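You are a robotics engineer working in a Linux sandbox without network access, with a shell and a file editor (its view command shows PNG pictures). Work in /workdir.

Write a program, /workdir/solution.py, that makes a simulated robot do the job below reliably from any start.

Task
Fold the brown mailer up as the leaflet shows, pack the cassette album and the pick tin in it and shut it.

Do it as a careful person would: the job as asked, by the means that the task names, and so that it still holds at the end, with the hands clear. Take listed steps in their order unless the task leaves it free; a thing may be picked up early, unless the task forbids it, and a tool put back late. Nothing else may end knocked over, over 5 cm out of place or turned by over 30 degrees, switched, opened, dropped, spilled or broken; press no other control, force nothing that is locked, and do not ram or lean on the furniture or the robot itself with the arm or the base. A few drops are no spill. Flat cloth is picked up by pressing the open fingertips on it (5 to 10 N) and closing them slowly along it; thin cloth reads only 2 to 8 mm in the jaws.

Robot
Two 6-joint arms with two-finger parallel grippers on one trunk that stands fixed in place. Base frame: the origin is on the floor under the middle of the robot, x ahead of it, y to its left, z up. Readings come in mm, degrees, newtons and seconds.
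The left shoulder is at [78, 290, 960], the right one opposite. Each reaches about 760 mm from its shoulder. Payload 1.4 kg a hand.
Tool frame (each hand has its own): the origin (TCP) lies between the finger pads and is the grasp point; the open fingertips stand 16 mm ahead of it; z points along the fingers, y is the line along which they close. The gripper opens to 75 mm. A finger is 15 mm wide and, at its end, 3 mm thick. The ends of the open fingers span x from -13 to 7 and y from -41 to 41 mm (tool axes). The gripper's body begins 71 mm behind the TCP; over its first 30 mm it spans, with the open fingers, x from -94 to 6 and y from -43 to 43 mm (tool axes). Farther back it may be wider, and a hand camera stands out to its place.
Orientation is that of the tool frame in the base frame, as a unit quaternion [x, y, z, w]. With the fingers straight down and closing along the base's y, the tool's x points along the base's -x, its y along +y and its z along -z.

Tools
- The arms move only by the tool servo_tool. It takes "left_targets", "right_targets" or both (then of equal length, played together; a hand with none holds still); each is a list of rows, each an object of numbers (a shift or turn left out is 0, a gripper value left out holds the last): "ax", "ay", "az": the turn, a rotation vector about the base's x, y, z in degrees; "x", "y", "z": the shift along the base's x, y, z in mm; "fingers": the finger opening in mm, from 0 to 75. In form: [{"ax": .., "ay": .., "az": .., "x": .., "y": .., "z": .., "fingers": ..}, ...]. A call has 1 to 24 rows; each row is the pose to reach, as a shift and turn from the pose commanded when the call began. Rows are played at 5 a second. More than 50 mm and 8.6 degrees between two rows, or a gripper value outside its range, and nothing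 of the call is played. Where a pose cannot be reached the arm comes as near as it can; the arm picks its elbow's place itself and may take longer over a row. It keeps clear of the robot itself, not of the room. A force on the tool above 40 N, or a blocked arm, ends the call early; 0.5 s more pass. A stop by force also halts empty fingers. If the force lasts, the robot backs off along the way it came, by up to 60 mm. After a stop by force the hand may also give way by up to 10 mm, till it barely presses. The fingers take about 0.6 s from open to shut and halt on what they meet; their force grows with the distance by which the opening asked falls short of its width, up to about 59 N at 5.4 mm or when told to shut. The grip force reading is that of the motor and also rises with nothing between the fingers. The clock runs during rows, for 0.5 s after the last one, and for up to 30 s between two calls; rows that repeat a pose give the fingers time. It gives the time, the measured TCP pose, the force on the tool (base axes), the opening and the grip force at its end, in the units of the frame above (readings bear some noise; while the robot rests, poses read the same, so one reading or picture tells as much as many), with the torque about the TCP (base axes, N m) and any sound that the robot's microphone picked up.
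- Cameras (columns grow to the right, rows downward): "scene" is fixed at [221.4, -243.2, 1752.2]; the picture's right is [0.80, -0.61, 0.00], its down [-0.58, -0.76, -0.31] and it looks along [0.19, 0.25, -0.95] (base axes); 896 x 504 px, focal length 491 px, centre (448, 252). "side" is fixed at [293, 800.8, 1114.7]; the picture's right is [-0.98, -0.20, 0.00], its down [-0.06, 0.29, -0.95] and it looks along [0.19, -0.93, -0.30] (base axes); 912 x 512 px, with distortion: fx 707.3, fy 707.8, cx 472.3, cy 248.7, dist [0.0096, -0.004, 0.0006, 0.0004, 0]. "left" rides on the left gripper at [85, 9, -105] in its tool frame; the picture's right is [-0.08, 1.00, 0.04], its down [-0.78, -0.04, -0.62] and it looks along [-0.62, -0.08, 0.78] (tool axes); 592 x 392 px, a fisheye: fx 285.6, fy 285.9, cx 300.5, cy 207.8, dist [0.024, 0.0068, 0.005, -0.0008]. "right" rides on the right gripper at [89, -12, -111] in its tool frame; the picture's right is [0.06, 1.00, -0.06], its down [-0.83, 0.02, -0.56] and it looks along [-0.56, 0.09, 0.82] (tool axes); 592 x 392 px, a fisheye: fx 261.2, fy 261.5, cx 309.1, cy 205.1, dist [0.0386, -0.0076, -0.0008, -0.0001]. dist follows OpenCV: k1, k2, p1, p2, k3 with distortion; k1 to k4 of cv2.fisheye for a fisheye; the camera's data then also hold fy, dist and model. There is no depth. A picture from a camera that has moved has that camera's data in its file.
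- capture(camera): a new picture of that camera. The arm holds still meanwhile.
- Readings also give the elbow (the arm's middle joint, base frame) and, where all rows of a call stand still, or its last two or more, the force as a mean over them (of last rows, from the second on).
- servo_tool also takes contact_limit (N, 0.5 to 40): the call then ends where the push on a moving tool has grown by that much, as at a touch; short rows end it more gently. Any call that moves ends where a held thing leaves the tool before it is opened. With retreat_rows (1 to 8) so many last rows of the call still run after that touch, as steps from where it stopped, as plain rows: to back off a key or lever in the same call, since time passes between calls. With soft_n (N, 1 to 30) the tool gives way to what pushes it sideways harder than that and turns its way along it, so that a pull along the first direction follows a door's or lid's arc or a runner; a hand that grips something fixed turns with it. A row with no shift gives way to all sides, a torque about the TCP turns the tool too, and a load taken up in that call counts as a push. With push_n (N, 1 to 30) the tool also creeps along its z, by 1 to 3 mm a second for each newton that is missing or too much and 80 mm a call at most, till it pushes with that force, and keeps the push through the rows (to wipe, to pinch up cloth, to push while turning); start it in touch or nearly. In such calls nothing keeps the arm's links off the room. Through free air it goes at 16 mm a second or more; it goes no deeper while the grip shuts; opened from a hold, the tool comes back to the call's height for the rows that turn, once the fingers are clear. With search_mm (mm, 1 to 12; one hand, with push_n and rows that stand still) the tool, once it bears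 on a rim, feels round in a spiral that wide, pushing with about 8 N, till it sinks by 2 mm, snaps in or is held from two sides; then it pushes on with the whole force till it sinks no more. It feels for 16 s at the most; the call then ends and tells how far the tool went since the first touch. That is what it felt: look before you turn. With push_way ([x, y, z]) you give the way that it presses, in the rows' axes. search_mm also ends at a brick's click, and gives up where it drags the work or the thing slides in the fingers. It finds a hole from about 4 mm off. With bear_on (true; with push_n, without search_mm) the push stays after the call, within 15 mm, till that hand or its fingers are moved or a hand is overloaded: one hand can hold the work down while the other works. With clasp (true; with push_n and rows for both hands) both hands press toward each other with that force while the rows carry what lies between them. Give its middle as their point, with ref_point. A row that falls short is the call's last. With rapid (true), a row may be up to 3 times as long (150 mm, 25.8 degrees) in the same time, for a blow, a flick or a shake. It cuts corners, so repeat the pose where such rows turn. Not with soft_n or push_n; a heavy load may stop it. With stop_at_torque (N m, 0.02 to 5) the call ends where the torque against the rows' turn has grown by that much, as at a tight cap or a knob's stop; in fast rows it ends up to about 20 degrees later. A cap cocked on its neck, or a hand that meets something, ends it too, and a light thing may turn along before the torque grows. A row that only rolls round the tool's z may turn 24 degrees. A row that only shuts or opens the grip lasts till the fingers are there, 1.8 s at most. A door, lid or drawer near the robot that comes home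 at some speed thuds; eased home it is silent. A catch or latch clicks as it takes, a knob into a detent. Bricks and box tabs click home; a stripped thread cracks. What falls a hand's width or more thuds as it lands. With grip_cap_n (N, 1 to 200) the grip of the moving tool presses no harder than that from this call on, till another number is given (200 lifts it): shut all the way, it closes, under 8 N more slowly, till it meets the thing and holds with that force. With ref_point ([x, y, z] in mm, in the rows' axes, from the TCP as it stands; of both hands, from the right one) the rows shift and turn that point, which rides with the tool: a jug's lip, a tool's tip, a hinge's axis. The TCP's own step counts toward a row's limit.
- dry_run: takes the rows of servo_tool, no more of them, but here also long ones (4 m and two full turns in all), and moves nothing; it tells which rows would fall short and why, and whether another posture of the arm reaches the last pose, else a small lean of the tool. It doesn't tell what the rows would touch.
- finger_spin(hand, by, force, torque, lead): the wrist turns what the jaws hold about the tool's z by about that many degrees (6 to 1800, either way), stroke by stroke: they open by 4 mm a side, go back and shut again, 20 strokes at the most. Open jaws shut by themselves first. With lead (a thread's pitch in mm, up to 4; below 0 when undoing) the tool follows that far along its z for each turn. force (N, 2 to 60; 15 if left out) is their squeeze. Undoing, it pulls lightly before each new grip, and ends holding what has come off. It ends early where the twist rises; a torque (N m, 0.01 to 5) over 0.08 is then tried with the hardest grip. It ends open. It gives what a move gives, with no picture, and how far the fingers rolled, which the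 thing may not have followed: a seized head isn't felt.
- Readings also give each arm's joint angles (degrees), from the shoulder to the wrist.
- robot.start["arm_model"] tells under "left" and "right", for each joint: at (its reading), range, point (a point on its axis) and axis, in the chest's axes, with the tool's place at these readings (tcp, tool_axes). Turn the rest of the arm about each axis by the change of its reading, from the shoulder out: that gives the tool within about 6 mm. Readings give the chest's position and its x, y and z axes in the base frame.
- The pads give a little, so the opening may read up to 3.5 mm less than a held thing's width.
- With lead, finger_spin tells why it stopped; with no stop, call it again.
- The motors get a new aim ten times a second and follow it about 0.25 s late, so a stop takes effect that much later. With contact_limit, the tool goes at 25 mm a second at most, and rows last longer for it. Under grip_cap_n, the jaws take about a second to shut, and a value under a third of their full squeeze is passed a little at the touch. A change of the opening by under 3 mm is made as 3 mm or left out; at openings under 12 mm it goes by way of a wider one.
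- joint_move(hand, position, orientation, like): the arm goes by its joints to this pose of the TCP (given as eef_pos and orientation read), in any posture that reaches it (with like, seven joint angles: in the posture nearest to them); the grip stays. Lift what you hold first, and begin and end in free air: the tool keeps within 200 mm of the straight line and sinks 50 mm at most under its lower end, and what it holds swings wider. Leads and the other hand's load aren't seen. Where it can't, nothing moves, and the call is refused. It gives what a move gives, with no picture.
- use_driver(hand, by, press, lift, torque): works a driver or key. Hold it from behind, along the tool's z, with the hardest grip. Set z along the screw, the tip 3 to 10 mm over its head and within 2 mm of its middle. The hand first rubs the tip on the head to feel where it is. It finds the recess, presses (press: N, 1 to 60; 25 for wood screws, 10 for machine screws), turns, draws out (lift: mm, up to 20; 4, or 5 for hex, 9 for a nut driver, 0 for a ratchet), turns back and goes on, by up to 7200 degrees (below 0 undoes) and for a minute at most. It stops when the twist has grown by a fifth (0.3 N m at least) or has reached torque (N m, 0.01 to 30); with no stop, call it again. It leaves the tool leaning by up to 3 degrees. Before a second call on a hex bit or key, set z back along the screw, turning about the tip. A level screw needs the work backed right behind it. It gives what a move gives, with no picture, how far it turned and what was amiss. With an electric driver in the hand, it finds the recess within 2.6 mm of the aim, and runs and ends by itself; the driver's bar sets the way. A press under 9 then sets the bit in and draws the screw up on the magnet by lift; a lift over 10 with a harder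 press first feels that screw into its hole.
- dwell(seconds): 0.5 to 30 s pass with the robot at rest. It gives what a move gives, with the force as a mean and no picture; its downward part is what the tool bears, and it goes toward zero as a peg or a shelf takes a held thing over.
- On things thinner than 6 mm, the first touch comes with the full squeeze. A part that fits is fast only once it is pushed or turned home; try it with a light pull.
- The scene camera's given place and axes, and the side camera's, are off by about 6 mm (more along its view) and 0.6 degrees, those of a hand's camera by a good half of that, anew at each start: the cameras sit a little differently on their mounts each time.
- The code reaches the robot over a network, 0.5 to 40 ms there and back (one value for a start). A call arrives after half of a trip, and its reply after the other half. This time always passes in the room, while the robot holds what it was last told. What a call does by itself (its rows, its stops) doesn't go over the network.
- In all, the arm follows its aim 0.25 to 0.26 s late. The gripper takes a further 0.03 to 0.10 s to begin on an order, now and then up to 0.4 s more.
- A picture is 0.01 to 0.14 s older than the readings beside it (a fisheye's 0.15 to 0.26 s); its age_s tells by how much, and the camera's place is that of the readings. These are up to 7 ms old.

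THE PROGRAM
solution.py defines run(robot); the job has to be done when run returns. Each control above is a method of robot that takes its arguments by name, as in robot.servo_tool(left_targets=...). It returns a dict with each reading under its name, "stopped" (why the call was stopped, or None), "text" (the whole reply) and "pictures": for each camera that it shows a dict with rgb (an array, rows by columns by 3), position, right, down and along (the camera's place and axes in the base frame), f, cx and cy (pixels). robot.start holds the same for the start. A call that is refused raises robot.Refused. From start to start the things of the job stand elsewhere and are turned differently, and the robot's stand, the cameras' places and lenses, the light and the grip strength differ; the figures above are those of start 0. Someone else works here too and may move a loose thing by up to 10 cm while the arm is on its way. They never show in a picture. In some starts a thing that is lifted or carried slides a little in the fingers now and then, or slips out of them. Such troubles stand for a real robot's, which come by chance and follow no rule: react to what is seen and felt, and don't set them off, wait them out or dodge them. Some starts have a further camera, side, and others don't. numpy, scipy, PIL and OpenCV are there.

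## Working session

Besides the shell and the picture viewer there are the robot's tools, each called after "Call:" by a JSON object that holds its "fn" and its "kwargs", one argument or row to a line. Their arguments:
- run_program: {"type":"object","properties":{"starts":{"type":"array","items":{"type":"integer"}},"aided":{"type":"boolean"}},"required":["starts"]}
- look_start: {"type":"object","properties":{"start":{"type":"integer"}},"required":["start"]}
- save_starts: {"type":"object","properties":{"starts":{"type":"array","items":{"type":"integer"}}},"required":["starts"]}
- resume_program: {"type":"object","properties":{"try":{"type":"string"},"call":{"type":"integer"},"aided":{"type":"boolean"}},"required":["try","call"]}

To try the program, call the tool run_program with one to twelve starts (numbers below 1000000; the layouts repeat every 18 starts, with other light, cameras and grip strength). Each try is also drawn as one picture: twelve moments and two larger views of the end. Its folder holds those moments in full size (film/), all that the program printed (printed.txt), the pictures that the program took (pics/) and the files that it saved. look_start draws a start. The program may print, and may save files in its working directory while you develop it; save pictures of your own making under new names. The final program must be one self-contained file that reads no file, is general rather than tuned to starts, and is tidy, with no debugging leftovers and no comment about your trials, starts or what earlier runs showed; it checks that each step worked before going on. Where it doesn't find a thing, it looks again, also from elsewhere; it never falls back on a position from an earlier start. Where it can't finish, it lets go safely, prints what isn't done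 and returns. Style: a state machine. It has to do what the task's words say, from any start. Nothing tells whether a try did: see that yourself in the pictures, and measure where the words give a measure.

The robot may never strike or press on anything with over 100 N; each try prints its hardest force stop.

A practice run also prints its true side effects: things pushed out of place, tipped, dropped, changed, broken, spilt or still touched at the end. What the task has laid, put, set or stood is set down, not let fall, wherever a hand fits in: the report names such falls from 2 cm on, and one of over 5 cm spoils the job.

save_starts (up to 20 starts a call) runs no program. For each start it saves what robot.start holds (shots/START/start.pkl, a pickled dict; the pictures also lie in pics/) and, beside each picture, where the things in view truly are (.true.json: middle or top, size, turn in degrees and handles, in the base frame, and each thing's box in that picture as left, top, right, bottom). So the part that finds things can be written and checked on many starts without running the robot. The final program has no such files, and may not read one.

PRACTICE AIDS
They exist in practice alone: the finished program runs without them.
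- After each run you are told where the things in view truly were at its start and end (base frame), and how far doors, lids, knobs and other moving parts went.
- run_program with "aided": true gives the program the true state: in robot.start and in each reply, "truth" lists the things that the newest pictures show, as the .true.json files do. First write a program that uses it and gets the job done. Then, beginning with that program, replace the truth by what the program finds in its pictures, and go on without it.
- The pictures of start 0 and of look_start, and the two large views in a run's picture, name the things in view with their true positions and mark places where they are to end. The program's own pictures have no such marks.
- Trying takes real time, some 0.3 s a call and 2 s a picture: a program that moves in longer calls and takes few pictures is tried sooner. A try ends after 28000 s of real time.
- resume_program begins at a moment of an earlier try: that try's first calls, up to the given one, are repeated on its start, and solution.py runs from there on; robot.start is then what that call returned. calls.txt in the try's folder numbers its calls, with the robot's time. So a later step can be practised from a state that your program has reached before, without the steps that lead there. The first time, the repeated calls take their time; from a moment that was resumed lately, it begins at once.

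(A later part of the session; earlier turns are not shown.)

```bash
cd /workdir && sed -n 1,400p src/e_job.py
```

```text
# ---------------------------------------------------------------- the job

PIN_FORCE = 16
CAMERAS = (*HANDS, "scene")
LOOKOUTS = (((280, 420, 930), 0), ((330, 190, 920), 20), ((340, 400, 900), 20))     # of the left hand: place and lean
LOCKED = {"outer": 89.6, "rim": 80, "inner": 99, "back ear": 89.5, "front ear": 89.5}


def both(name, angle, spread):
    return {f"{hand} {name}": (angle, spread) for hand in HANDS}


class Job:
    def __init__(self, robot):
        self.robot, self.belief = robot, Belief()
        self.arms = Arms(robot, self.belief)
        self.held = self.arms.held
        self.work_place = None                  # where the mailer is folded
        self.things = {}                        # the blocks of the things whose place on the table is known
        self.load, self.load_width = None, 0    # the block of the thing last picked up, and its width in the fingers
        self.locked, self.packed = set(), set()
        self.covered = False                    # whether the lid was last seen to hide what is packed
        self.tries, self.failures = Counter(), 0        # how often each step was begun, and how many failed in a row

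    # ------------------------------------------------------------ looking

    def take(self, camera):
        return self.view_of(camera, self.robot.capture(camera=camera)["pictures"][camera])

    def view_of(self, camera, picture):
        arms, values = self.arms, self.belief.values
        if camera in HANDS:
            view = View(camera, picture, arms.joints(camera), self.held[camera])
            view.hide_hand(values, arms.gap(camera))
        else:
            view = View(camera, picture)
            for hand in HANDS:
                view.hide_balls(values, *hand_balls(hand, arms.joints(hand), arms.gap(hand), values))
        return view

    def check(self, folds, slide=4):
        """Looks at the mailer after a step that should have left these folds at these angles, give or take."""
        fixed = {f"{hand} {name}": (angle, 0) for hand in self.locked for name, angle in LOCKED.items()}
        if self.locked:
            fixed.update(dict.fromkeys(("front", "back"), (89.5, 0.7) if len(self.locked) == 2 else (87, 2)))
        self.belief.doubt("place", [slide, slide, slide / 2])
        known = self.belief.copy()
        for name in FOLDS:
            if name in fixed or name in folds:
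                self.belief.set(name, *{**folds, **fixed}[name])
            else:
                self.belief.doubt(name, 2 if abs(self.belief[name]) > 5 else 0.5)
        views, before = [self.take(camera) for camera in CAMERAS], self.belief.copy()
        loose = [names for names in COURSES if names[0] not in fixed]
        fit = self.belief.track(views, [names for names in loose if names[0] in folds])
        if fit < 25:
            for trial in (before.found_anew(views[-1])[0], before):
                other = trial.track(views, loose)
                if other > max(fit + 8, 25):
                    self.belief.values, self.belief.cov, fit = trial.values, trial.cov, other
        if fit < -20:
            self.belief.values, self.belief.cov = known.values, known.cov
            raise Failed("the mailer is not to be made out")
        return fit

    # ------------------------------------------------------------ small moves

    def here(self, hand):
        return Way(*self.arms.tip(hand), self.arms.opening[hand])

    def on(self, name, point, angles, axes=np.eye(3)):
        """A point of the flat blank and axes that ride on its panel, with the creases folded by these angles."""
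        panels, point = cut_blank(self.belief["size"]), np.array(point, float)
        for angle in angles[::-1]:
            panel = panels[name]
            fold = turn(panel.axis * angle)
            point, axes, name = panel.pivot + fold @ (point - panel.pivot), fold @ axes, panel.parent
        return point, axes

    def against(self, name, edge, angles, axes, opening, depth=15, force=0):
        """One finger's inner face against a panel's outer side, reaching `depth` past this point of its edge."""
        point, panel_axes = self.on(name, (*edge, 0), angles)
        normal, inward = -panel_axes[:, 2], -panel_axes @ USUAL_BLANK[name].out
        finger = np.sign(axes[:, 1] @ (normal - UP))
        if axes[:, 2] @ normal > 0:
            along = np.cross(normal, inward)
            inward = unit(axes[:, 2] - along * (axes[:, 2] @ along))
        point = point + depth * inward + 1.5 * normal
        return Way([*point[:2], max(point[2], 6)], axes, opening, finger, -force * normal)

    def leaning(self, hand, path, least=0):
        """The path, as a function of the tool's lean ahead, at the least lean that keeps it within reach."""
        leans = np.arange(least, least + 41, 4)
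        margins = [min(self.arms.margin(hand, path(lean)), 5) for lean in leans]
        return path(leans[np.argmax(margins)])

    def obstacles(self):
        return np.vstack([mailer_lines(self.belief.values)[0], *(block_points(*thing) for thing in self.things.items())])

    def travel(self, hand, way, height, load=0):
        """Up, across at this height at least, and down to the waypoint, by the route that keeps best clear."""
        start, obstacles, routes = self.here(hand), self.obstacles(), []
        for level in (height, height + 50, height + 100):
            first, last = (end.shifted(z=max(level - end.tip[2], 0)) for end in (start, way))
            routes.append([start, first, last, way])
            for corner in ((-50, 60), (-50, 130), (-40, 200), (0, 250), (90, 240)):
                routes += [[start, first, Way((*corner, level), end.axes, end.opening), last, way] for end in (start, way)]
        best, least = None, np.inf
        for route in sorted(routes, key=route_length):
            crowding = self.arms.crowding(hand, route, obstacles, load) if route_length(route) + 100 < least else np.inf
            if crowding < least:
                best, least = route, crowding
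        self.arms.move({hand: best[1:]}, hold=3)
        self.arms.settle(hand)

    def lookout(self, hand, number):
        point, lean = LOOKOUTS[number % len(LOOKOUTS)]
        return Way(*self.arms.from_room(hand, mirror(hand) @ point, pointing(lean)), WIDE)

    def step_aside(self, hand):
        way = Way((0, 200, 110), pointing(10, 30, 30), 60)
        if np.linalg.norm(self.here(hand).tip - way.tip) > 25:
            self.travel(hand, way, 90)

    def pinch(self, hand, part):
        """Shuts the fingers on a panel."""
        self.held[hand] = part
        if not 0.8 < self.arms.grip(hand, 0) < 8:
            raise Failed(f"the {hand} hand missed the {part}")

    def release(self, hand):
        """Lets go of what the hand holds of the mailer, and takes the hand out of the way."""
        if self.held[hand]:
            self.let_go(hand, 32, 70 if self.held[hand] == "ear" else 55)
        self.step_aside(hand)

    def pin(self, hand, way, height=40, force=(0, 0, -PIN_FORCE)):
        """Presses the card onto the table with both fingertips."""
        self.travel(hand, way.shifted(z=12), height)
        self.arms.move({hand: [way, way.pressing(*force)]}, 6, hold=3)
        if self.arms.force(hand)[2] < PIN_FORCE / 3:
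            raise Failed(f"the {hand} hand doesn't bear on the card")

    def unpin(self, hand, height=30):
        way = self.here(hand)
        self.arms.move({hand: [way, way.shifted(z=6), way.shifted(z=height)]}, 20)

    def hook(self, hand, hinge, out, length, axes, push=7, opening=40, top=60):
        """Walks a fingertip outward over a flat panel till it steps down onto the table, presses on the panel's edge
        and eases it up so far that it stays clear of the table."""
        hinge, out = np.array([*hinge, 0.0]), np.array([*out, 0.0])
        finger, axes = np.sign(axes[:, 1] @ out), turn(7 * np.cross(UP, out)) @ axes

        def at(radius, rise, push=0, down=0):
            return Way(hinge + radius * (out * cos(rise) + UP * sin(rise)), axes, opening, finger, -push * out - down * UP)

        self.travel(hand, at(length - 10, 0).shifted(z=16), 60)
        self.check({})
        heights = []
        for radius in length + np.arange(-11, 10, 2.5):
            self.arms.move({hand: [at(radius - 1, 0).shifted(z=8), at(radius, 0).shifted(z=8), at(radius, 0, 0, 3)]}, 4, hold=1)
            heights.append(self.arms.tip(hand)[0][2])
            if max(heights) - heights[-1] > 1.4:
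                break
        hinge += (self.arms.tip(hand)[0] - at(length + 1.5, 0).tip) * np.abs(out + UP) - 0.5 * UP
        self.arms.move({hand: [at(length, 0, 0, 4), at(length, 0, 4, 6), at(length, 0, push, 6), at(length, 0, push, 3), at(length, 0, push)]}, 3, hold=2)
        self.arms.move({hand: [at(length, rise, push + (4.5 - push) * rise / top) for rise in np.linspace(10, top, 6)]}, 3, hold=5)
        self.arms.move({hand: [at(length, top).shifted(*(30 * out))]}, 8, hold=5)

    # ------------------------------------------------------------ states

    def survey(self):
        """Finds the mailer, and learns the arms' errors from how the hands' cameras see it."""
        self.arms.move({hand: [self.lookout(hand, self.tries[State.SURVEY, ()] - 1)] for hand in HANDS}, hold=4)
        for camera in CAMERAS[::-1]:
            found, count = self.belief.found_anew(self.take(camera))
            if count > 150:
                break
        else:
            raise Failed("the mailer is not to be seen")
        self.belief.values, self.belief.cov = found.values, found.cov
        self.calibrate()
        x, y, _ = self.belief["place"]
        self.work_place = np.array([max(303 + 1.7 * self.belief["size"][1], x - 25), np.clip(y / 4, -30, -5), 0])

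    def calibrate(self):
        stations = (((-20, 100, 160), 5, 10, 30), ((10, 90, 90), 0, 30, 90), ((140, 75, 70), 30, 0, 0),
                    ((110, 110, 125), 10, 45, 20), ((20, 165, 115), 5, -5, 70))
        for number, (point, ahead, inward, roll) in enumerate(stations):
            paths = {hand: self.leaning(hand, lambda lean: [Way(point, pointing(lean, inward, roll), WIDE)], ahead)
                     for hand in HANDS}
            self.arms.move(paths, hold=5)
            for hand in HANDS:
                view = self.take(hand)
                if number in (0, 2):
                    self.belief.learn_fingertips(view, self.arms.gap(hand))
                self.belief.track([view])

    def missing(self):
        return [name for name in THINGS if name not in (*self.things, *self.packed, *self.held.values())]

    def in_tray(self, blocks):
        (a, b, _), (origin, axes) = self.belief["size"], self.arms.mailer_axes("left")
        return (np.abs((blocks[..., :3] - origin) @ axes)[..., :2] < [b, a]).all(-1) & (len(self.locked) == 2)

    def tray_floor(self):
        return CARD + THINGS["cassette"][1] * ("cassette" in self.packed)

    def shows_in_tray(self, name):
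        """Whether the scene camera sees a thing's colours in the tray."""
        block = [*self.belief["place"][:2], self.belief["table"] + self.tray_floor(), 0, 0, *THINGS[name]]
        _, fit = self.belief.find_thing(name, [self.take("scene")], self.belief.scatter(block, (35, 60, 0, 180), 1500))
        return fit[1] > 0.15

    def find_things(self):
        """Looks over the table and into the tray from several places."""
        views, first = [], 2 * self.tries[State.FIND_THINGS, ()] - 1
        for number in (first, first + 1):
            for hand in HANDS:
                self.travel(hand, self.lookout(hand, number), 130)
            views += [self.take(camera) for camera in CAMERAS]
        for name in self.missing():
            blocks = np.vstack([self.belief.scatter([470, 0, self.belief["table"], 0, roll, *THINGS[name]], (240, 600, 0, 180), 20000)
                                for roll in (0, 90)])
            blocks[:, 2] += self.tray_floor() * self.in_tray(blocks)
            block, fit = self.belief.find_thing(name, views, blocks)
            if min(fit) > 0.55 and self.in_tray(block) and not stands(block):
                self.packed.add(name)
            elif min(fit) > 0.55:
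                self.things[name] = block

    def hook_wing(self):
        a, b, h = self.belief["size"]
        u = 2 * b + 1.19 * h - 1
        hook = self.leaning("right", lambda lean: [Way((u, a - 30, 50), pointing(lean))], 5)[0]
        pins = [Way((u - 22, v, CARD), rot("z", -swing) @ pointing(lean), WIDE)
                for swing, v in ((0, 40), (25, 45), (50, 55)) for lean in range(5, 42, 6)]
        merits = [min(self.arms.margin("left", [pin]), 5)
                  + min(room_between(*self.arms.balls("left", pin), *self.arms.balls("right", hook)), 35) / 10 for pin in pins]
        self.pin("left", pins[np.argmax(merits)], force=(0, -3, -18))
        self.hook("right", (u, a - 11), (0, 1), 0.83 * h, hook.axes, 11)
        self.unpin("left", 60)
        self.check({"right wing": (25, 10)})

    def take_wing(self):
        """Pinches the lid's wing. Gives the grip as a function of the back wall's angle and the wing's."""
        a, b, h = self.belief["size"]
        back = self.belief["back"]

        def grip(lean, wall, wing=42, opening=0):
            point = (b + 1.83 * h + 5, a + 0.83 * h - 33, CARD / 2)
            return Way(*self.on("left wing", point, (wall, 0, wing), rot("x", -90) @ pointing(lean)), opening)

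        def approach(lean):
            return [grip(lean, back, 40, 36).shifted(v=28), grip(lean, back, 40, 36)]

        lean = max(range(-8, 33, 4), key=lambda lean: min(self.arms.margin("right", approach(lean) + [grip(lean, 30)]), 5))
        self.travel("right", approach(lean)[0], 50)
        self.arms.move({"right": approach(lean)[1:]}, 10, hold=2)
        self.pinch("right", "wing")
        return partial(grip, lean)

    def lift_lid(self):
        """Raises lid and back wall by the wing, and draws the mailer by it to where both hands reach all of it."""
        flat = self.belief["back"] < 15
        if flat:
            self.pin("left", Way((-12, 55, CARD), pointing(0, 20, 90), 65))
        grip, rest = self.take_wing(), max(self.belief["back"], 30)
        if flat:
            rise = [grip(wall) for wall in range(10, 86, 5)]
            rise = [way for k, way in enumerate(rise) if self.arms.margin("right", rise[:k + 1]) > 2 or k < 5]
            self.arms.move({"right": rise}, 15, hold=12)
            self.arms.move({"right": rise[:3:-1] + [grip(30, 72)]}, 15, hold=5)
            self.arms.move({"right": [grip(30)]}, 15)
            self.unpin("left", 60)
        self.step_aside("left")
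        self.drag("right", grip(rest), {"back": (rest, 4), "right wing": (42, 3)})
        self.let_go("right", 46, 42)
        self.check({"right wing": (36, 5), "back": (rest - 3, 5), "lid": (0, 2)}, 8)

    def drag(self, hand, way, folds):
        """Draws the mailer to the work place. It trails the hand, so what is missing is looked at and made up."""
        extra = np.zeros(3)
        for _ in range(3):
            self.belief.set("place", self.work_place + extra, 0)
            self.arms.move({hand: [way]}, 8, hold=4)
            self.belief.set("place", self.work_place, 0)
            self.check(folds, 12)
            if self.in_place(0.4):
                return
            extra = np.clip(extra + self.work_place - self.belief["place"], [-25, -25, -10], [25, 25, 10])

    def in_place(self, slack=1):
        return (np.abs(self.belief["place"] - self.work_place) < slack * np.array([15, 25, 7])).all()

    def behind(self, wall, clear=5):
        """A fingertip behind the back wall's top corner, when the wall stands at this angle."""
        a, b, h = self.belief["size"]
        axes = rot("z", np.interp(wall, (30, 90, 120), (10, -6, 0))) @ pointing(0, np.interp(wall, (90, 150), (60, 40)))
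        if wall >= 90:
            return Way(self.on("back", (b + h + 4, a - 29, -clear), [wall])[0], axes)
        return Way(self.on("back", (b + h + 14, a - 11, -clear), [wall])[0] + 21 * axes[:, 2], axes)

    def fold_back(self):
        b, behind = self.belief["size"][1], self.behind
        self.pin("left", self.leaning("left", lambda give: [Way((12 - b, -15, CARD), pointing(50 - give / 8, 0, 90))])[0])
        under = behind(self.belief["back"] - 6)
        under.tip[2] = max(under.tip[2], 8)
        self.travel("right", under.shifted(v=70), 30)
        self.arms.move({"right": [under]}, 12)
        self.arms.move({"right": [behind(wall) for wall in range(40, 141, 10)] + [behind(150).pressing(-2, 0, -5)]}, 15, hold=20)
        self.arms.move({"right": [behind(wall) for wall in range(140, 79, -10)] + [behind(78).shifted(v=80, z=40)]}, 15)
        self.unpin("left")
        self.check({"back": (79, 6), "lid": (0, 3), **both("back ear", -4, 3)})

    def hold_front(self, hand):
        """Takes the front wall, stands it upright and presses it onto the table."""
        if self.held[hand] == "front wall":
            return
        self.release(OTHER[hand])
        a, wall = self.belief["size"][0], self.belief["front"]

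        def grip(wall, depth=28, opening=0):
            return self.front_grip(wall, a - 52, 38, 0, None, depth, opening)

        self.travel(hand, grip(wall, -12, 36), 85)
        self.arms.move({hand: [grip(wall, opening=36)]}, 12, hold=2)
        self.pinch(hand, "front wall")
        if not self.in_place(0.7):
            self.drag(hand, grip(89), {"front": (87, 3)})
        self.arms.move({hand: [grip(89), grip(89).pressing(z=-12)]}, 5, hold=3)
        self.check({"front": (88, 2)}, 6)

    def front_grip(self, wall, v, inward, tilt=0, lean=None, depth=24, opening=0):
        """The left fingers about the front wall, which stands at this angle to the table."""
        a, b, h = self.belief["size"]
        reach = h - 1 - depth
        point = (b - 2 * b * cos(tilt) - reach * cos(wall), v, CARD / 2 + 2 * b * sin(tilt) + reach * sin(wall))
        return Way(point, pointing(lean or 90 - wall, inward, 90), opening)

    def raise_front(self):
        """The right hand tips the mailer back by its lid; the left takes the front wall and bends it against the table."""
        a, b, h = self.belief["size"]
        back, lid = self.belief["back"], self.belief["lid"]

        def on_lid(tilt):
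            return Way(self.on("lid", (3 * b + h - 18, 40, CARD + 4), (back - tilt, lid))[0], pointing(25, 20, 90))

        def grip(wall, *rest):
            return self.front_grip(wall, 30, 15, *rest)

        self.travel("left", grip(20, 20, 30, -12, 60), 60)
        self.travel("right", on_lid(-12).shifted(v=a + 30), 150)
        self.arms.move({"right": [on_lid(-12), on_lid(-4)]})
        self.arms.move({"right": [on_lid(tilt) for tilt in (0, 10, 20, 33)]}, 8)
        self.arms.move({"left": [grip(20, 20, 45, 24, 60)]}, 12, hold=2)
        self.arms.move({"left": [grip(20, 20, 50, 24, 20)]}, 5, hold=2)
        self.arms.move({"right": [on_lid(15), on_lid(0), on_lid(-12), on_lid(-12).shifted(v=a + 30)],
                        "left": [grip(32, 17, 50)]}, 10)
        self.arms.move({"left": [grip(50, 10), grip(60), grip(80), grip(110)]}, 12, hold=10)
        self.arms.move({"left": [grip(80), grip(62)]}, 12, hold=2)
        self.arms.move({"left": [grip(62, 0, None, 24, 34), grip(62, 0, None, -15, 34)]}, 15, hold=5)
        self.check({"front": (56, 6), "back": (min(back, 68), 5)})

    def fold_front(self):
        a, b, h = self.belief["size"]
        hold = Way((b - 22, 25, CARD), pointing(9, 36, 90))

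        def before(wall, force=0):
            axes = pointing(*(np.interp(wall, (50, 110), keys) for keys in ((36, 48), (22, 36))), 90)
            return self.against("front", (1 - b - h, 37), [wall], axes, np.interp(wall, (110, 145), (34, 20)), 12, force)

        def sweep(walls, forces, hold_rows=0):
            ways = [before(wall, force) for wall, force in zip(walls, forces)]
            self.arms.move({"left": ways, "right": [hold.pressing(-0.8 * way.force[0], 0, -PIN_FORCE) for way in ways]}, 8, hold_rows)

        self.pin("right", hold, 85)
        self.travel("left", before(self.belief["front"] - 12), 60)
        sweep((60, 75, 90), (1, 2, 3), 2)
        sweep((100, 115, 130), (4, 5, 5), 2)
        sweep((145, 155), (5, 5), 20)
        sweep((145, 130, 115, 100, 85), (3, 2, 1, 0, 0))
        self.arms.move({"left": [before(75).shifted(-25, 0, 50)]}, 15, hold=5)
        self.unpin("right", 80)
        self.check({"front": (85, 5), **both("front ear", -15, 4)}, 6)

    def fold_front_ear(self, hand):
        self.hold_front(OTHER[hand])
        a, b, h = self.belief["size"]
        wall = self.belief["front"]

        def at(ear):
            axes = rot("z", np.interp(ear, (20, 90), (60, 15))) @ pointing(0, np.interp(ear, (20, 90), (30, 38)))
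            return Way(self.on("left front ear", (-b - 27, a + 0.92 * b - 17, -3), (wall, ear))[0], axes, 60, 1)

        self.travel(hand, at(self.belief[hand + " front ear"] - 15), 85)
        self.arms.move({hand: [at(ear) for ear in range(0, 91, 15)]}, 15, hold=2)
        self.arms.move({hand: [at(ear) for ear in (105, 120, 135, 145, 156)]}, 15, hold=15)
```

```bash
cd /workdir && sed -n 400,740p src/e_job.py
```

```text
        self.arms.move({hand: [at(ear) for ear in (105, 120, 135, 145, 156)]}, 15, hold=15)
        self.arms.move({hand: [at(ear) for ear in range(120, 44, -15)] + [at(45).shifted(z=55)]}, 15, hold=6)
        self.check({hand + " front ear": (87, 4)})

    def fold_back_ear(self, hand):
        self.hold_front(OTHER[hand])
        a, b, h = self.belief["size"]
        wall = self.belief["back"]

        def at(ear):
            swing, lean = (np.interp(ear, (10, 50, 90, 130), keys) for keys in ((0, 5, 30, 60), (35, 50, 50, 42)))
            return Way(self.on("left back ear", (b + 24, a + 0.92 * b - 17, -6), (wall, ear))[0], rot("z", swing) @ pointing(0, lean))

        self.travel(hand, at(-15).shifted(13, 45, 25), 85)
        self.arms.move({hand: [at(-15).shifted(13, 0, 3)]}, 20)
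        self.arms.move({hand: [at(ear) for ear in range(0, 91, 15)]}, 15, hold=2)
        self.arms.move({hand: [at(ear) for ear in (105, 120, 135, 145, 156)]}, 15, hold=15)
        self.arms.move({hand: [at(ear) for ear in range(120, 44, -15)] + [at(45).shifted(-30, 50, 55)]}, 15, hold=6)
        self.check({hand + " back ear": (86, 4), "back": (wall - 2, 4)})

    def hold_ear(self, hand, ear=72):
        """Takes the back ear and pulls the back wall upright by it, till the ear bears on the table."""
        a, b, h = self.belief["size"]
        back, now = self.belief["back"], self.belief[hand + " back ear"]

        def grip(wall, ear, height=0.4 * h, opening=0):
            axes = rot("y", 90) @ rot("z", -90) @ pointing(42)
            return Way(*self.on("left back ear", (b + height, a + 0.6 * b, CARD / 2), (wall, ear), axes), opening)

        self.travel(hand, grip(back, now, h + 8, 36), 85)
        self.arms.move({hand: [grip(back, now, opening=36)]}, 12, hold=2)
        self.pinch(hand, "ear")
        self.arms.move({hand: [grip(90, ear), grip(92, ear).pressing(z=-6)]}, 5, hold=2)
        eased = grip(87, ear).shifted(*(self.here(hand).tip - grip(92, ear).tip))
        self.arms.move({hand: [eased]}, 3, hold=2)

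    def hook_side(self, hand):
        self.hold_front(OTHER[hand])
        a, b, h = self.belief["size"]
        self.hook(hand, (0, a + h + 3), (0, 1), h - 0.5, pointing(10), top=66)
        self.check({hand + " outer": (0, 1), hand + " rim": (19, 6), hand + " inner": (0, 2)})

    def side_angles(self, hand):
        return [self.belief[f"{hand} {name}"] for name in ("outer", "rim", "inner")]

    def raise_side(self, hand):
        """Takes the side flap by its end and stands the outer wall up."""
        self.hold_front(OTHER[hand])
        a, b, h = self.belief["size"]

        def grip(outer, inner, force=0, opening=0, depth=22):
            point = self.on("left inner", (-6, a + 2 * h + 2.5 - depth, CARD / 2), (outer, inner * 0.8, inner * 0.2))[0]
            return Way(point, rot("x", outer + inner - 90) @ pointing(20), opening, 0, rot("x", outer) @ UP * force)

        def under(angles, *rest):
            return self.against("left inner", (-6, a + 2 * h + 2.5), angles, grip(0, 47).axes, *rest)

        first = under(self.side_angles(hand), 36, 20)
        self.travel(hand, first.shifted(v=22), 60)
        self.arms.move({hand: [first, under((5, 34, 8), 30, 22, 1.5), grip(5, 42)]}, 5)
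        self.pinch(hand, "side flap")
        self.arms.move({hand: [grip(6, inner).pressing(v=-inner / 18) for inner in (60, 80, 100, 115)]}, 8, hold=5)
        self.arms.move({hand: [grip(20, 70, 2), grip(50, 52, 2), grip(70, 40, 2), grip(88, 26, 2)]}, 8, hold=5)
        self.arms.move({hand: [grip(70, 35, 1), grip(50, 48), grip(48, 48, 0, 36), grip(48, 48, 0, 36, -20)]}, 12, hold=5)
        self.held[hand] = None
        self.check({hand + " outer": (44, 5), hand + " rim": (44, 5), hand + " inner": (0, 2)})

    def astride_side(self, bend, opening=None):
        """One fingertip against the upright outer wall, the other on the inner wall, which is bent from it by this angle."""
        a, b, h = self.belief["size"]
        depth, ahead, inward = (np.interp(bend, (60, 92, 115, 132, 155), keys) for keys in
                                ((24, 24, 24, 22, 3), (24, 44, 44, 40, 33), (54, 36, 16, 0, -10)))
        rim, axes = min(0.65 * bend, 78), pointing(ahead, inward)
        point = self.on("left inner", (-6, a + 2 * h + 2.5 - depth, -2), (89, rim, bend - rim))[0]
        span = max((a + 3 - point[1]) / axes[1, 1], ([point[0], a + 3, h] - point) @ axes[:, 1])
        return Way(point, axes, opening or span, -1)

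    def roll_side(self, hand):
        """Pushes the side flap over the ears till its inner wall is level."""
        upright, level = self.astride_side(60), self.astride_side(90).shifted(v=4).pressing(z=-2)
        self.travel(hand, upright.shifted(v=92, z=-14), 100)
        self.arms.move({hand: [upright.shifted(v=32, z=-14), upright.shifted(v=15, z=-4), upright,
                               self.astride_side(76), level]}, 8, hold=2)
        if self.here(hand).tip[2] > level.tip[2] + 14:
            raise Failed("the side flap doesn't bend over")

    def tuck_side(self, hand):
        """Folds the inner wall down."""
        self.arms.move({hand: [self.astride_side(bend) for bend in (104, 115)]}, 4, hold=2)
        self.arms.move({hand: [self.astride_side(bend) for bend in (124, 132)]}, 4, hold=2)
        self.arms.move({hand: [self.astride_side(bend) for bend in (142, 155)]}, 6, hold=2)

    def seat_tabs(self, hand):
        """Squeezes the double wall and draws its inner side down till the tabs click into their slots."""
        shut = self.astride_side(180)

        def clamp(height):
            return Way([*shut.tip[:2], height], shut.axes, 8)

        self.arms.grip(hand, self.arms.opening[hand], 25)
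        self.arms.move({hand: [clamp(16)]}, 2, hold=5)
        if self.arms.gap(hand) > 16.5:
            self.arms.move({hand: [clamp(self.here(hand).tip[2] + 3)]}, 2, hold=5)
        for squeeze in (8, 13):
            if self.arms.clicks < 2 * len(self.locked) + 2 and 10 < self.arms.grip(hand, 8, squeeze) < 22:
                self.arms.move({hand: [clamp(self.here(hand).tip[2] - 13)]}, 1.5, hold=3)
        self.arms.grip(hand, self.arms.gap(hand) + 16)
        self.arms.move({hand: [self.here(hand).shifted(-35, -12, 70)]}, 20, hold=5)

    def check_side(self, hand):
        if self.held[OTHER[hand]] == "ear":
            self.release(OTHER[hand])
        if self.arms.clicks >= 2 * len(self.locked) + 2:
            self.locked.add(hand)
        folds = {name: (self.belief[name], 5) for name in ("lid", "right wing", OTHER[hand] + " back ear")}
        self.check({**folds, "back": (85, 6), hand + " outer": (89, 3), hand + " rim": (75, 5), hand + " inner": (102, 5)}, 6)

    def seat_side(self, hand):
        """Seats a side wall that is folded but has not clicked. One that stays folded after two more squeezes is in."""
        self.hold_front(OTHER[hand])
        astride = self.astride_side(155)
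        self.travel(hand, astride.shifted(-35, 0, 70), 100)
        self.arms.move({hand: [astride.shifted(v=8, z=6)]}, 10, hold=2)
        self.seat_tabs(hand)
        self.check_side(hand)
        if self.tries[State.SEAT_SIDE, (hand,)] > 1 and sum(self.side_angles(hand)) > 260:
            self.locked.add(hand)
            self.arms.clicks = 2 * len(self.locked)

    def lock_side(self, hand):
        """Rolls the side flap over the ears into its slots. Till one side is locked, the back wall has to be held upright."""
        helper = OTHER[hand]
        self.hold_front(helper)
        self.roll_side(hand)
        if not self.locked:
            self.let_go(helper)
            self.hold_ear(helper)
        self.tuck_side(hand)
        self.seat_tabs(hand)
        self.check_side(hand)

    def let_go(self, hand, opening=32, back=55):
        """Opens the fingers and draws them back along their length."""
        self.arms.move({hand: [self.here(hand)]})
        self.arms.grip(hand, opening)
        self.held[hand] = None
        self.arms.move({hand: [self.here(hand).back(back)]}, 20, hold=5)

    def grasp(self, hand, block):
        """The grip on a thing that is best within reach, and its width: from above if it stands, else aslant."""
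        length, width, height = block_extent(block)
        if stands(block):
            grips = [(90, pointing(lean, 0, 90), width, lean / 4) for lean in (0, 4, 8, 12)]
        else:
            grips = [(0, pointing(35), width, 0), (90, pointing(35), length, 10 if length < WIDE else np.inf)]
        point = block[:3] + max(height - 26, 4) * UP
        choices = [(Way(*self.arms.from_room(hand, point, rot("z", block[3] + swing + half) @ axes), min(across + 35, WIDE)), across, cost)
                   for swing, axes, across, cost in grips for half in (0, 180)]
        merits = [min(self.arms.margin(hand, [way, way.back(50)]), 20) - cost
                  + 2 * min(room_between(*self.arms.balls(hand, way), self.obstacles()), 5) for way, _, cost in choices]
        return choices[np.argmax(merits)][:2]

    def confirm(self, hand, name, block, yaw_reach):
        """Looks at a thing from just above the place where it should be."""
        seen, fit = self.belief.find_thing(name, [self.take(hand)], self.belief.scatter(block, (15, 15, 0, yaw_reach), 1500))
        if np.hypot(*(seen - block)[:2]) > 25 or sum(fit) < 0.4:
            raise Failed(f"the {name} is not where it should be")
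        self.things[name] = seen

    def feel_load(self, hand):
        """Makes sure that the thing is still between the fingers."""
        name = self.held[hand]
        if abs(self.arms.gap(hand) - self.load_width) > 9:
            self.held[hand] = None
            raise Failed(f"the {name} is not in the {hand} hand's grip")

    def straddle(self, hand, way):
        """Gets the fingers about a thing that barely fits between them: one goes down first and nudges it."""
        across = way.axes[:, 1]
        ways = [Way(way.tip + (nudge - self.load_width / 2) * across, turn(tilt * np.cross(across, UP)) @ way.axes, WIDE, -1)
                for nudge, tilt in ((-12, 16), (3, 16), (9, 0))]
        self.arms.move({hand: [ways[0].back(40), ways[0]]}, 12)
        self.arms.move({hand: ways[1:]}, 2, hold=2)

    def pick_up(self, name):
        """Lifts a thing just off the table, with the hand on its side."""
        hand = "left" if self.things[name][1] > self.work_place[1] else "right"
        if self.locked:
            self.release(hand)
            self.release(OTHER[hand])
        self.travel(hand, self.grasp(hand, self.things[name])[0].back(50), 110)
        self.confirm(hand, name, self.things.pop(name), 15)
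        self.load = self.things.pop(name)
        way, self.load_width = self.grasp(hand, self.load)
        if self.load_width < WIDE - 12:
            self.arms.move({hand: [way.back(40), way]}, 12, hold=2)
        else:
            self.straddle(hand, way)
        self.arms.grip(hand, 0, 20)
        self.held[hand] = name
        self.feel_load(hand)
        self.load_width = self.arms.gap(hand)
        self.arms.move({hand: [self.here(hand).shifted(z=10)]}, 20, hold=2)
        self.feel_load(hand)

    def in_the_way(self, name):
        """Whether a thing stands where the hands will pass when they fold the mailer."""
        u, v, z = (block_points(name, self.things[name]) - [*self.work_place[:2], self.belief["table"]]).T
        return ((np.abs(v) < 268) & (u < 235) | (np.abs(v) < 340) & (u < 85) & (z > 30)).any()

    def set_aside(self, name, hand):
        """Moves a thing out of the hands' way, just above the table."""
        block, (aside, axes) = self.load.copy(), (366, pointing()) if stands(self.load) else (320, pointing(35))
        block[0] = np.clip(block[0], self.belief["place"][0] + 40, self.work_place[0] + 100)
        block[1] = self.work_place[1] + SIDE[hand] * aside
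        way = Way(*self.arms.from_room(hand, block[:3] + max(block_extent(block)[2] - 26, 4) * UP, axes), 0)
        self.arms.move({hand: [way.shifted(z=10)]}, 15, hold=2)
        self.set_down(hand, way, 30, 60)
        self.confirm(hand, name, block, 180)

    def set_down(self, hand, way, room, back):
        self.feel_load(hand)
        self.arms.move({hand: [way, way.pressing(z=-2)]}, 4, hold=2)
        self.let_go(hand, min(self.load_width + room, WIDE), back)

    def pack(self, name, hand):
        """Lays a thing flat in the tray: the cassette on its floor, the tin on the cassette."""
        b, floor = self.belief["size"][1], self.tray_floor()
        if stands(self.load):
            self.tip_in(hand, np.array([b - 20, 0, floor]))
        else:
            u, axes = (b - 55, pointing(35)) if name == "tin" else (0, pointing(0, 35, 90))
            way = Way((u, 0, floor + 4), axes, 0)
            self.travel(hand, way.shifted(z=15), 90, self.load[5])
            self.set_down(hand, way, 14, 80)
        self.packed.add(name)
        self.check({})

    def tip_in(self, hand, foot):
        """Stands a thing aslant in the tray, then lets it down along the front finger."""
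        length, thickness, height = block_extent(self.load)

        def at(slope, lean, past, opening):
            axes = pointing(lean, 0, 90)
            return Way(foot + height * np.array([-cos(slope), 0, sin(slope)]) + past * axes[:, 2], axes, opening, -1)

        held = at(48, 42, 26, thickness)
        held.opening = 0
        self.travel(hand, held.shifted(-4, 0, 15), 125, length + 10)
        self.feel_load(hand)
        self.arms.move({hand: [held]}, 5, hold=2)
        self.held[hand] = None
        self.arms.move({hand: [at(48, 42, 26, thickness + 6), at(44, 38, 18, 36), at(33, 25, 8, 36), at(28, 25, -10, 36)]}, 4, hold=2)
        self.arms.move({hand: [self.here(hand).back(70)]}, 20, hold=5)

    def fold_wing(self, hand):
        """One fingertip sweeps the wing round; the other comes to bear on the lid from behind."""
        self.hold_front(OTHER[hand])
        a, b, h = self.belief["size"]
        start, deeper = min(self.belief["lid"], 0), 3 * min(self.tries[State.FOLD_WING, (hand,)], 3)

        def at(wing, room=0, force=0, lid=3, clear=2):
            spot, lid = (b + 1.85 * h, a + 0.83 * h - np.interp(wing, (75, 115), (26 + deeper, 28)), -clear), start + lid
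            point, panel = self.on("left wing", spot, (90, lid, wing))
            axes, back = pointing(6, 58, 90), self.on("lid", (spot[0], 0, 0), (90, lid))[0]
            return Way(point, axes, np.clip((back - point) @ axes[:, 1] + room, 13, WIDE), -1, force * panel[:, 2])

        first = at(0, lid=0, clear=18)
        if self.belief[hand + " wing"] < 55:
            self.travel(hand, first.shifted(v=36, z=15), 120)
            self.arms.move({hand: [first, at(15, lid=5), at(35, lid=8), at(55, 10, 1, 5), at(75, 30, 2), at(95, 30, 3)]}, 10, hold=2)
        else:
            self.travel(hand, at(55, 30).back(60), 120)
            self.arms.move({hand: [at(55, 30), at(75, 30, 2), at(95, 30, 3)]}, 10, hold=2)
        self.arms.move({hand: [at(115, 20, 3), at(135, 0, 2), at(150), at(162)]}, 6, hold=5)
        clear = at(75, 34).back(55)
        self.arms.move({hand: [at(135, 15), at(105, 34), at(75, 34), clear, clear.shifted(u=-50, v=15)]}, 12, hold=5)
        self.check({hand + " wing": (86, 4), "lid": (start / 2 + 2, 4)})

    def bend_tuck(self, hand):
        """Takes the tuck flap from above and breaks its crease."""
        self.hold_front(OTHER[hand])
        a, b, h = self.belief["size"]

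        def grip(lid, tuck, opening=0):
            point = self.on("tuck", (3 * b + 1.83 * h - 32, a - 48, CARD / 2), (90, lid, tuck))[0]
            return Way(point, pointing(max(lid + tuck, 10), 36, 90), opening)

        first = grip(self.belief["lid"], self.belief["tuck"], 50)
        self.travel(hand, first.back(40), 200)
        self.arms.move({hand: [first, grip(7, 3, 24)]}, 10, hold=2)
        self.pinch(hand, "tuck flap")
        last = self.leaning(hand, lambda give: [grip(-15 - give / 4, 99)])
        self.arms.move({hand: [grip(4, 30), grip(-3, 55), grip(-9, 75), *last]}, 8, hold=5)
        self.arms.move({hand: [grip(-8, 75), grip(0, 55), grip(0, 52, 40), grip(0, 52, 40).back(50)]}, 12, hold=5)
        self.held[hand] = None
        self.check({"tuck": (48, 6), "lid": (-1, 4)})

    def on_lid(self, lid, lean, opening, force=4):
        """The rear fingertip on the lid, near the tuck flap."""
        a, b, h = self.belief["size"]
        return Way(self.on("lid", (3 * b + h - 41, 0, 0), (91, lid))[0], pointing(lean, 36, 90), opening, 1, (0, 0, -force))

    def shut_lid(self, hand):
        """Squeezes the tuck flap toward the lid between two fingertips, and lowers both till the flap is in the tray."""
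        self.release(OTHER[hand])
        self.check({})
        a, b, h = self.belief["size"]
        crease, start, tuck = 3 * b + h - 6, self.belief["lid"], min(self.belief["tuck"], 75)

        def astride(lid, tuck, reach=35, force=0, room=0):
            front = self.on("tuck", (crease + reach, 0, 0), (91, lid, tuck))[0]
            back = self.on("lid", (crease - 35, 0, 0), (91, lid))[0]
            axes = pointing(max(lid + tuck / 2 - 90, 38 - tuck / 2, -8), 36, 90)
            return Way(front, axes, min((back - front) @ axes[:, 1] + room, WIDE), -1, force * unit([b, 0, h] - front))

        first, lid = astride(start, tuck, 42, 0, 28), min(start + 8, 42)
        self.travel(hand, first.shifted(10, 0, 14), 150)
        self.arms.move({hand: [first, astride(lid, tuck + 15, 41, 1, 28), astride(lid + 2, 100, 38, 4, 20),
                               astride(lid + 4, 120, 36, 4, 4), astride(lid + 6, 135, 35, 3)]}, 5, hold=2)
        if np.linalg.norm(self.here(hand).tip - astride(lid + 6, 135).tip) > 22 or self.arms.force(hand)[2] > 16:
            raise Failed("the fingers didn't get astride the tuck flap")
        self.arms.move({hand: [astride(angle, 135).pressing(z=-3) for angle in np.linspace(lid + 6, 73, 7)]}, 6, hold=2)
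        self.arms.move({hand: [self.on_lid(75, 24, 36), self.on_lid(76, 4, 50), self.on_lid(80, 0, 66)]}, 4, hold=2)
        self.press_home(hand)

    def press_lid(self, hand):
        self.travel(hand, self.on_lid(self.belief["lid"] - 12, 0, 66, 0), 130)
        self.press_home(hand)

    def press_home(self, hand):
        self.arms.move({hand: [self.on_lid(84, 2, 66), self.on_lid(91, 5, 66), self.on_lid(91, 5, 66, 8)]}, 4, hold=10)
        self.arms.move({hand: [self.on_lid(91, 5, 66, 0), self.on_lid(91, 5, 66).shifted(z=8)]}, 2)
        self.unpin(hand, 60)
        self.step_aside(hand)
        self.robot.dwell(seconds=3)
        self.covered = not self.shows_in_tray("tin")
        self.check({"lid": (90, 4), "tuck": (89, 3)} if self.covered else {"lid": (35, 15), "tuck": (65, 15)}, 6)
```

```bash
cd /workdir && cat src/f_machine.py; dmesg 2>/dev/null | tail -5
```

```text
    # ------------------------------------------------------------ the state machine

    def next_state(self):
        """The first step whose result is not there, by what was last seen, and what it is to be done to."""
        if self.failures:
            return State.RECOVER, ()
        if self.work_place is None:
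            return State.SURVEY, ()
        if self.missing():
            return State.FIND_THINGS, ()
        for hand, name in self.held.items():
            if name in THINGS:
                return State.PACK if len(self.locked) == 2 else State.SET_ASIDE, (name, hand)
        for name in THINGS:
            if name in self.things and (len(self.locked) == 2 or self.in_the_way(name) and self.tries[State.PICK_UP, (name,)] < 4):
                return State.PICK_UP, (name,)
        return self.next_for_lid() if len(self.locked) == 2 else self.next_for_tray()

    def next_for_tray(self):
        fold = self.belief
        if fold["front"] < 33:
            if fold["back"] < 15 and fold["right wing"] < 15:
                return State.HOOK_WING, ()
            if fold["back"] < 15 or not self.in_place(1.2):
                return State.LIFT_LID, ()
            return State.FOLD_BACK if fold["back"] < 60 else State.RAISE_FRONT, ()
        if fold["front"] < 72:
            return State.FOLD_FRONT, ()
        for hand in HANDS:
            for ear, state in (("back", State.FOLD_BACK_EAR), ("front", State.FOLD_FRONT_EAR)):
                if fold[f"{hand} {ear} ear"] < 60 and fold[hand + " outer"] < 25:
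                    return state, (hand,)
        hand = "left" if self.locked else "right"
        outer, rim, inner = self.side_angles(hand)
        if outer < 30:
            return State.HOOK_SIDE if 2 * outer + rim + inner < 10 else State.RAISE_SIDE, (hand,)
        return State.SEAT_SIDE if outer > 80 and rim + inner > 150 else State.LOCK_SIDE, (hand,)

    def next_for_lid(self):
        fold = self.belief
        if fold["lid"] < 30:
            for hand in HANDS[::-1]:
                if fold[hand + " wing"] < 75 or not self.tries[State.FOLD_WING, (hand,)]:
                    return State.FOLD_WING, (hand,)
            if fold["tuck"] < 33 or not self.tries[State.BEND_TUCK, ("left",)]:
                return State.BEND_TUCK, ("left",)
        if fold["lid"] < 60:
            return State.SHUT_LID, ("left",)
        if not self.covered or fold["back"] + fold["lid"] < (180 if self.tries[State.PRESS_LID, ("left",)] < 2 else 177):
            return State.PRESS_LID, ("left",)
        return State.DONE, ()

    def recover(self):
        """After a step that failed: frees the hands of the mailer, and looks at all of it afresh."""
        for hand in HANDS:
            if self.held[hand] in THINGS and self.arms.grip(hand, 0, 20) > self.load_width - 9:
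                self.arms.move({hand: [self.here(hand).back(30)]}, 15, hold=3)
            else:
                self.let_go(hand, np.clip(self.arms.gap(hand) + 12, 32 * bool(self.held[hand]), WIDE), 45)
        for hand in HANDS:
            if not self.held[hand] and self.failures == 1:
                self.step_aside(hand)
            elif not self.held[hand]:
                self.travel(hand, self.lookout(hand, self.failures + 1), 130)
        if self.work_place is not None:
            self.check({name: (self.belief[name], 4) for name in FOLDS}, 10)

    def put_back(self, hand):
        if self.held[hand] in THINGS:
            way = self.grasp(hand, self.load)[0]
            way.opening = 0
            self.travel(hand, way.shifted(z=15), 125, self.load[5])
            self.set_down(hand, way, 30, 60)

    def withdraw(self, hand):
        if self.held[hand] not in THINGS:
            self.release(hand)
            self.travel(hand, self.lookout(hand, 0), 130)

    def attempt(self, purpose, step, *arguments):
        try:
            step(*arguments)
        except Failed as failure:
            print(f"While trying to {purpose.format(*arguments)}: {failure}")
            return False
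        return True

    def run(self):
        state, arguments = self.next_state()
        while state is not State.DONE and self.tries[state, arguments] < TRIES.get(state, 5) and self.failures < 5:
            self.tries[state, arguments] += 1
            worked = self.attempt(state.value, getattr(self, state.name.lower()), *arguments)
            self.failures = 0 if worked else self.failures + 1
            state, arguments = self.next_state()
        for hand in HANDS:
            self.attempt("put back what the {} hand holds", self.put_back, hand)
            self.attempt("withdraw the {} hand", self.withdraw, hand)
        if state is State.DONE:
            print("The mailer is folded, packed and shut.")
        else:
            left = ["fold the tray"] * (len(self.locked) < 2) + [f"pack the {name}" for name in THINGS if name not in self.packed]
            print(f"Could not {state.value.format(*arguments)}. Not done: {', '.join(left + ['shut the mailer'])}.")


class State(Enum):
    SURVEY = "find the mailer"
    FIND_THINGS = "find the cassette and the tin"
    PICK_UP = "pick up the {}"
    SET_ASIDE = "move the {} out of the way"
    HOOK_WING = "get a wing of the lid off the table"
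    LIFT_LID = "lift the lid"
    FOLD_BACK = "fold up the back wall"
    RAISE_FRONT = "get the front wall off the table"
    FOLD_FRONT = "fold up the front wall"
    FOLD_BACK_EAR = "fold in the {} back ear"
    FOLD_FRONT_EAR = "fold in the {} front ear"
    HOOK_SIDE = "get the {} side flap off the table"
    RAISE_SIDE = "fold up the {} side wall"
    LOCK_SIDE = "roll the {} side wall into its slots"
    SEAT_SIDE = "press the {} side wall's tabs home"
    PACK = "pack the {}"
    FOLD_WING = "fold in the lid's {} wing"
    BEND_TUCK = "fold the tuck flap"
    SHUT_LID = "shut the lid"
    PRESS_LID = "press the lid home"
    RECOVER = "get clear of the mailer and look at it"
    DONE = "done"


TRIES = {State.HOOK_WING: 10, State.HOOK_SIDE: 8, State.PICK_UP: 10, State.FIND_THINGS: 10, State.RECOVER: 30}


def run(robot):
    Job(robot).run()
```

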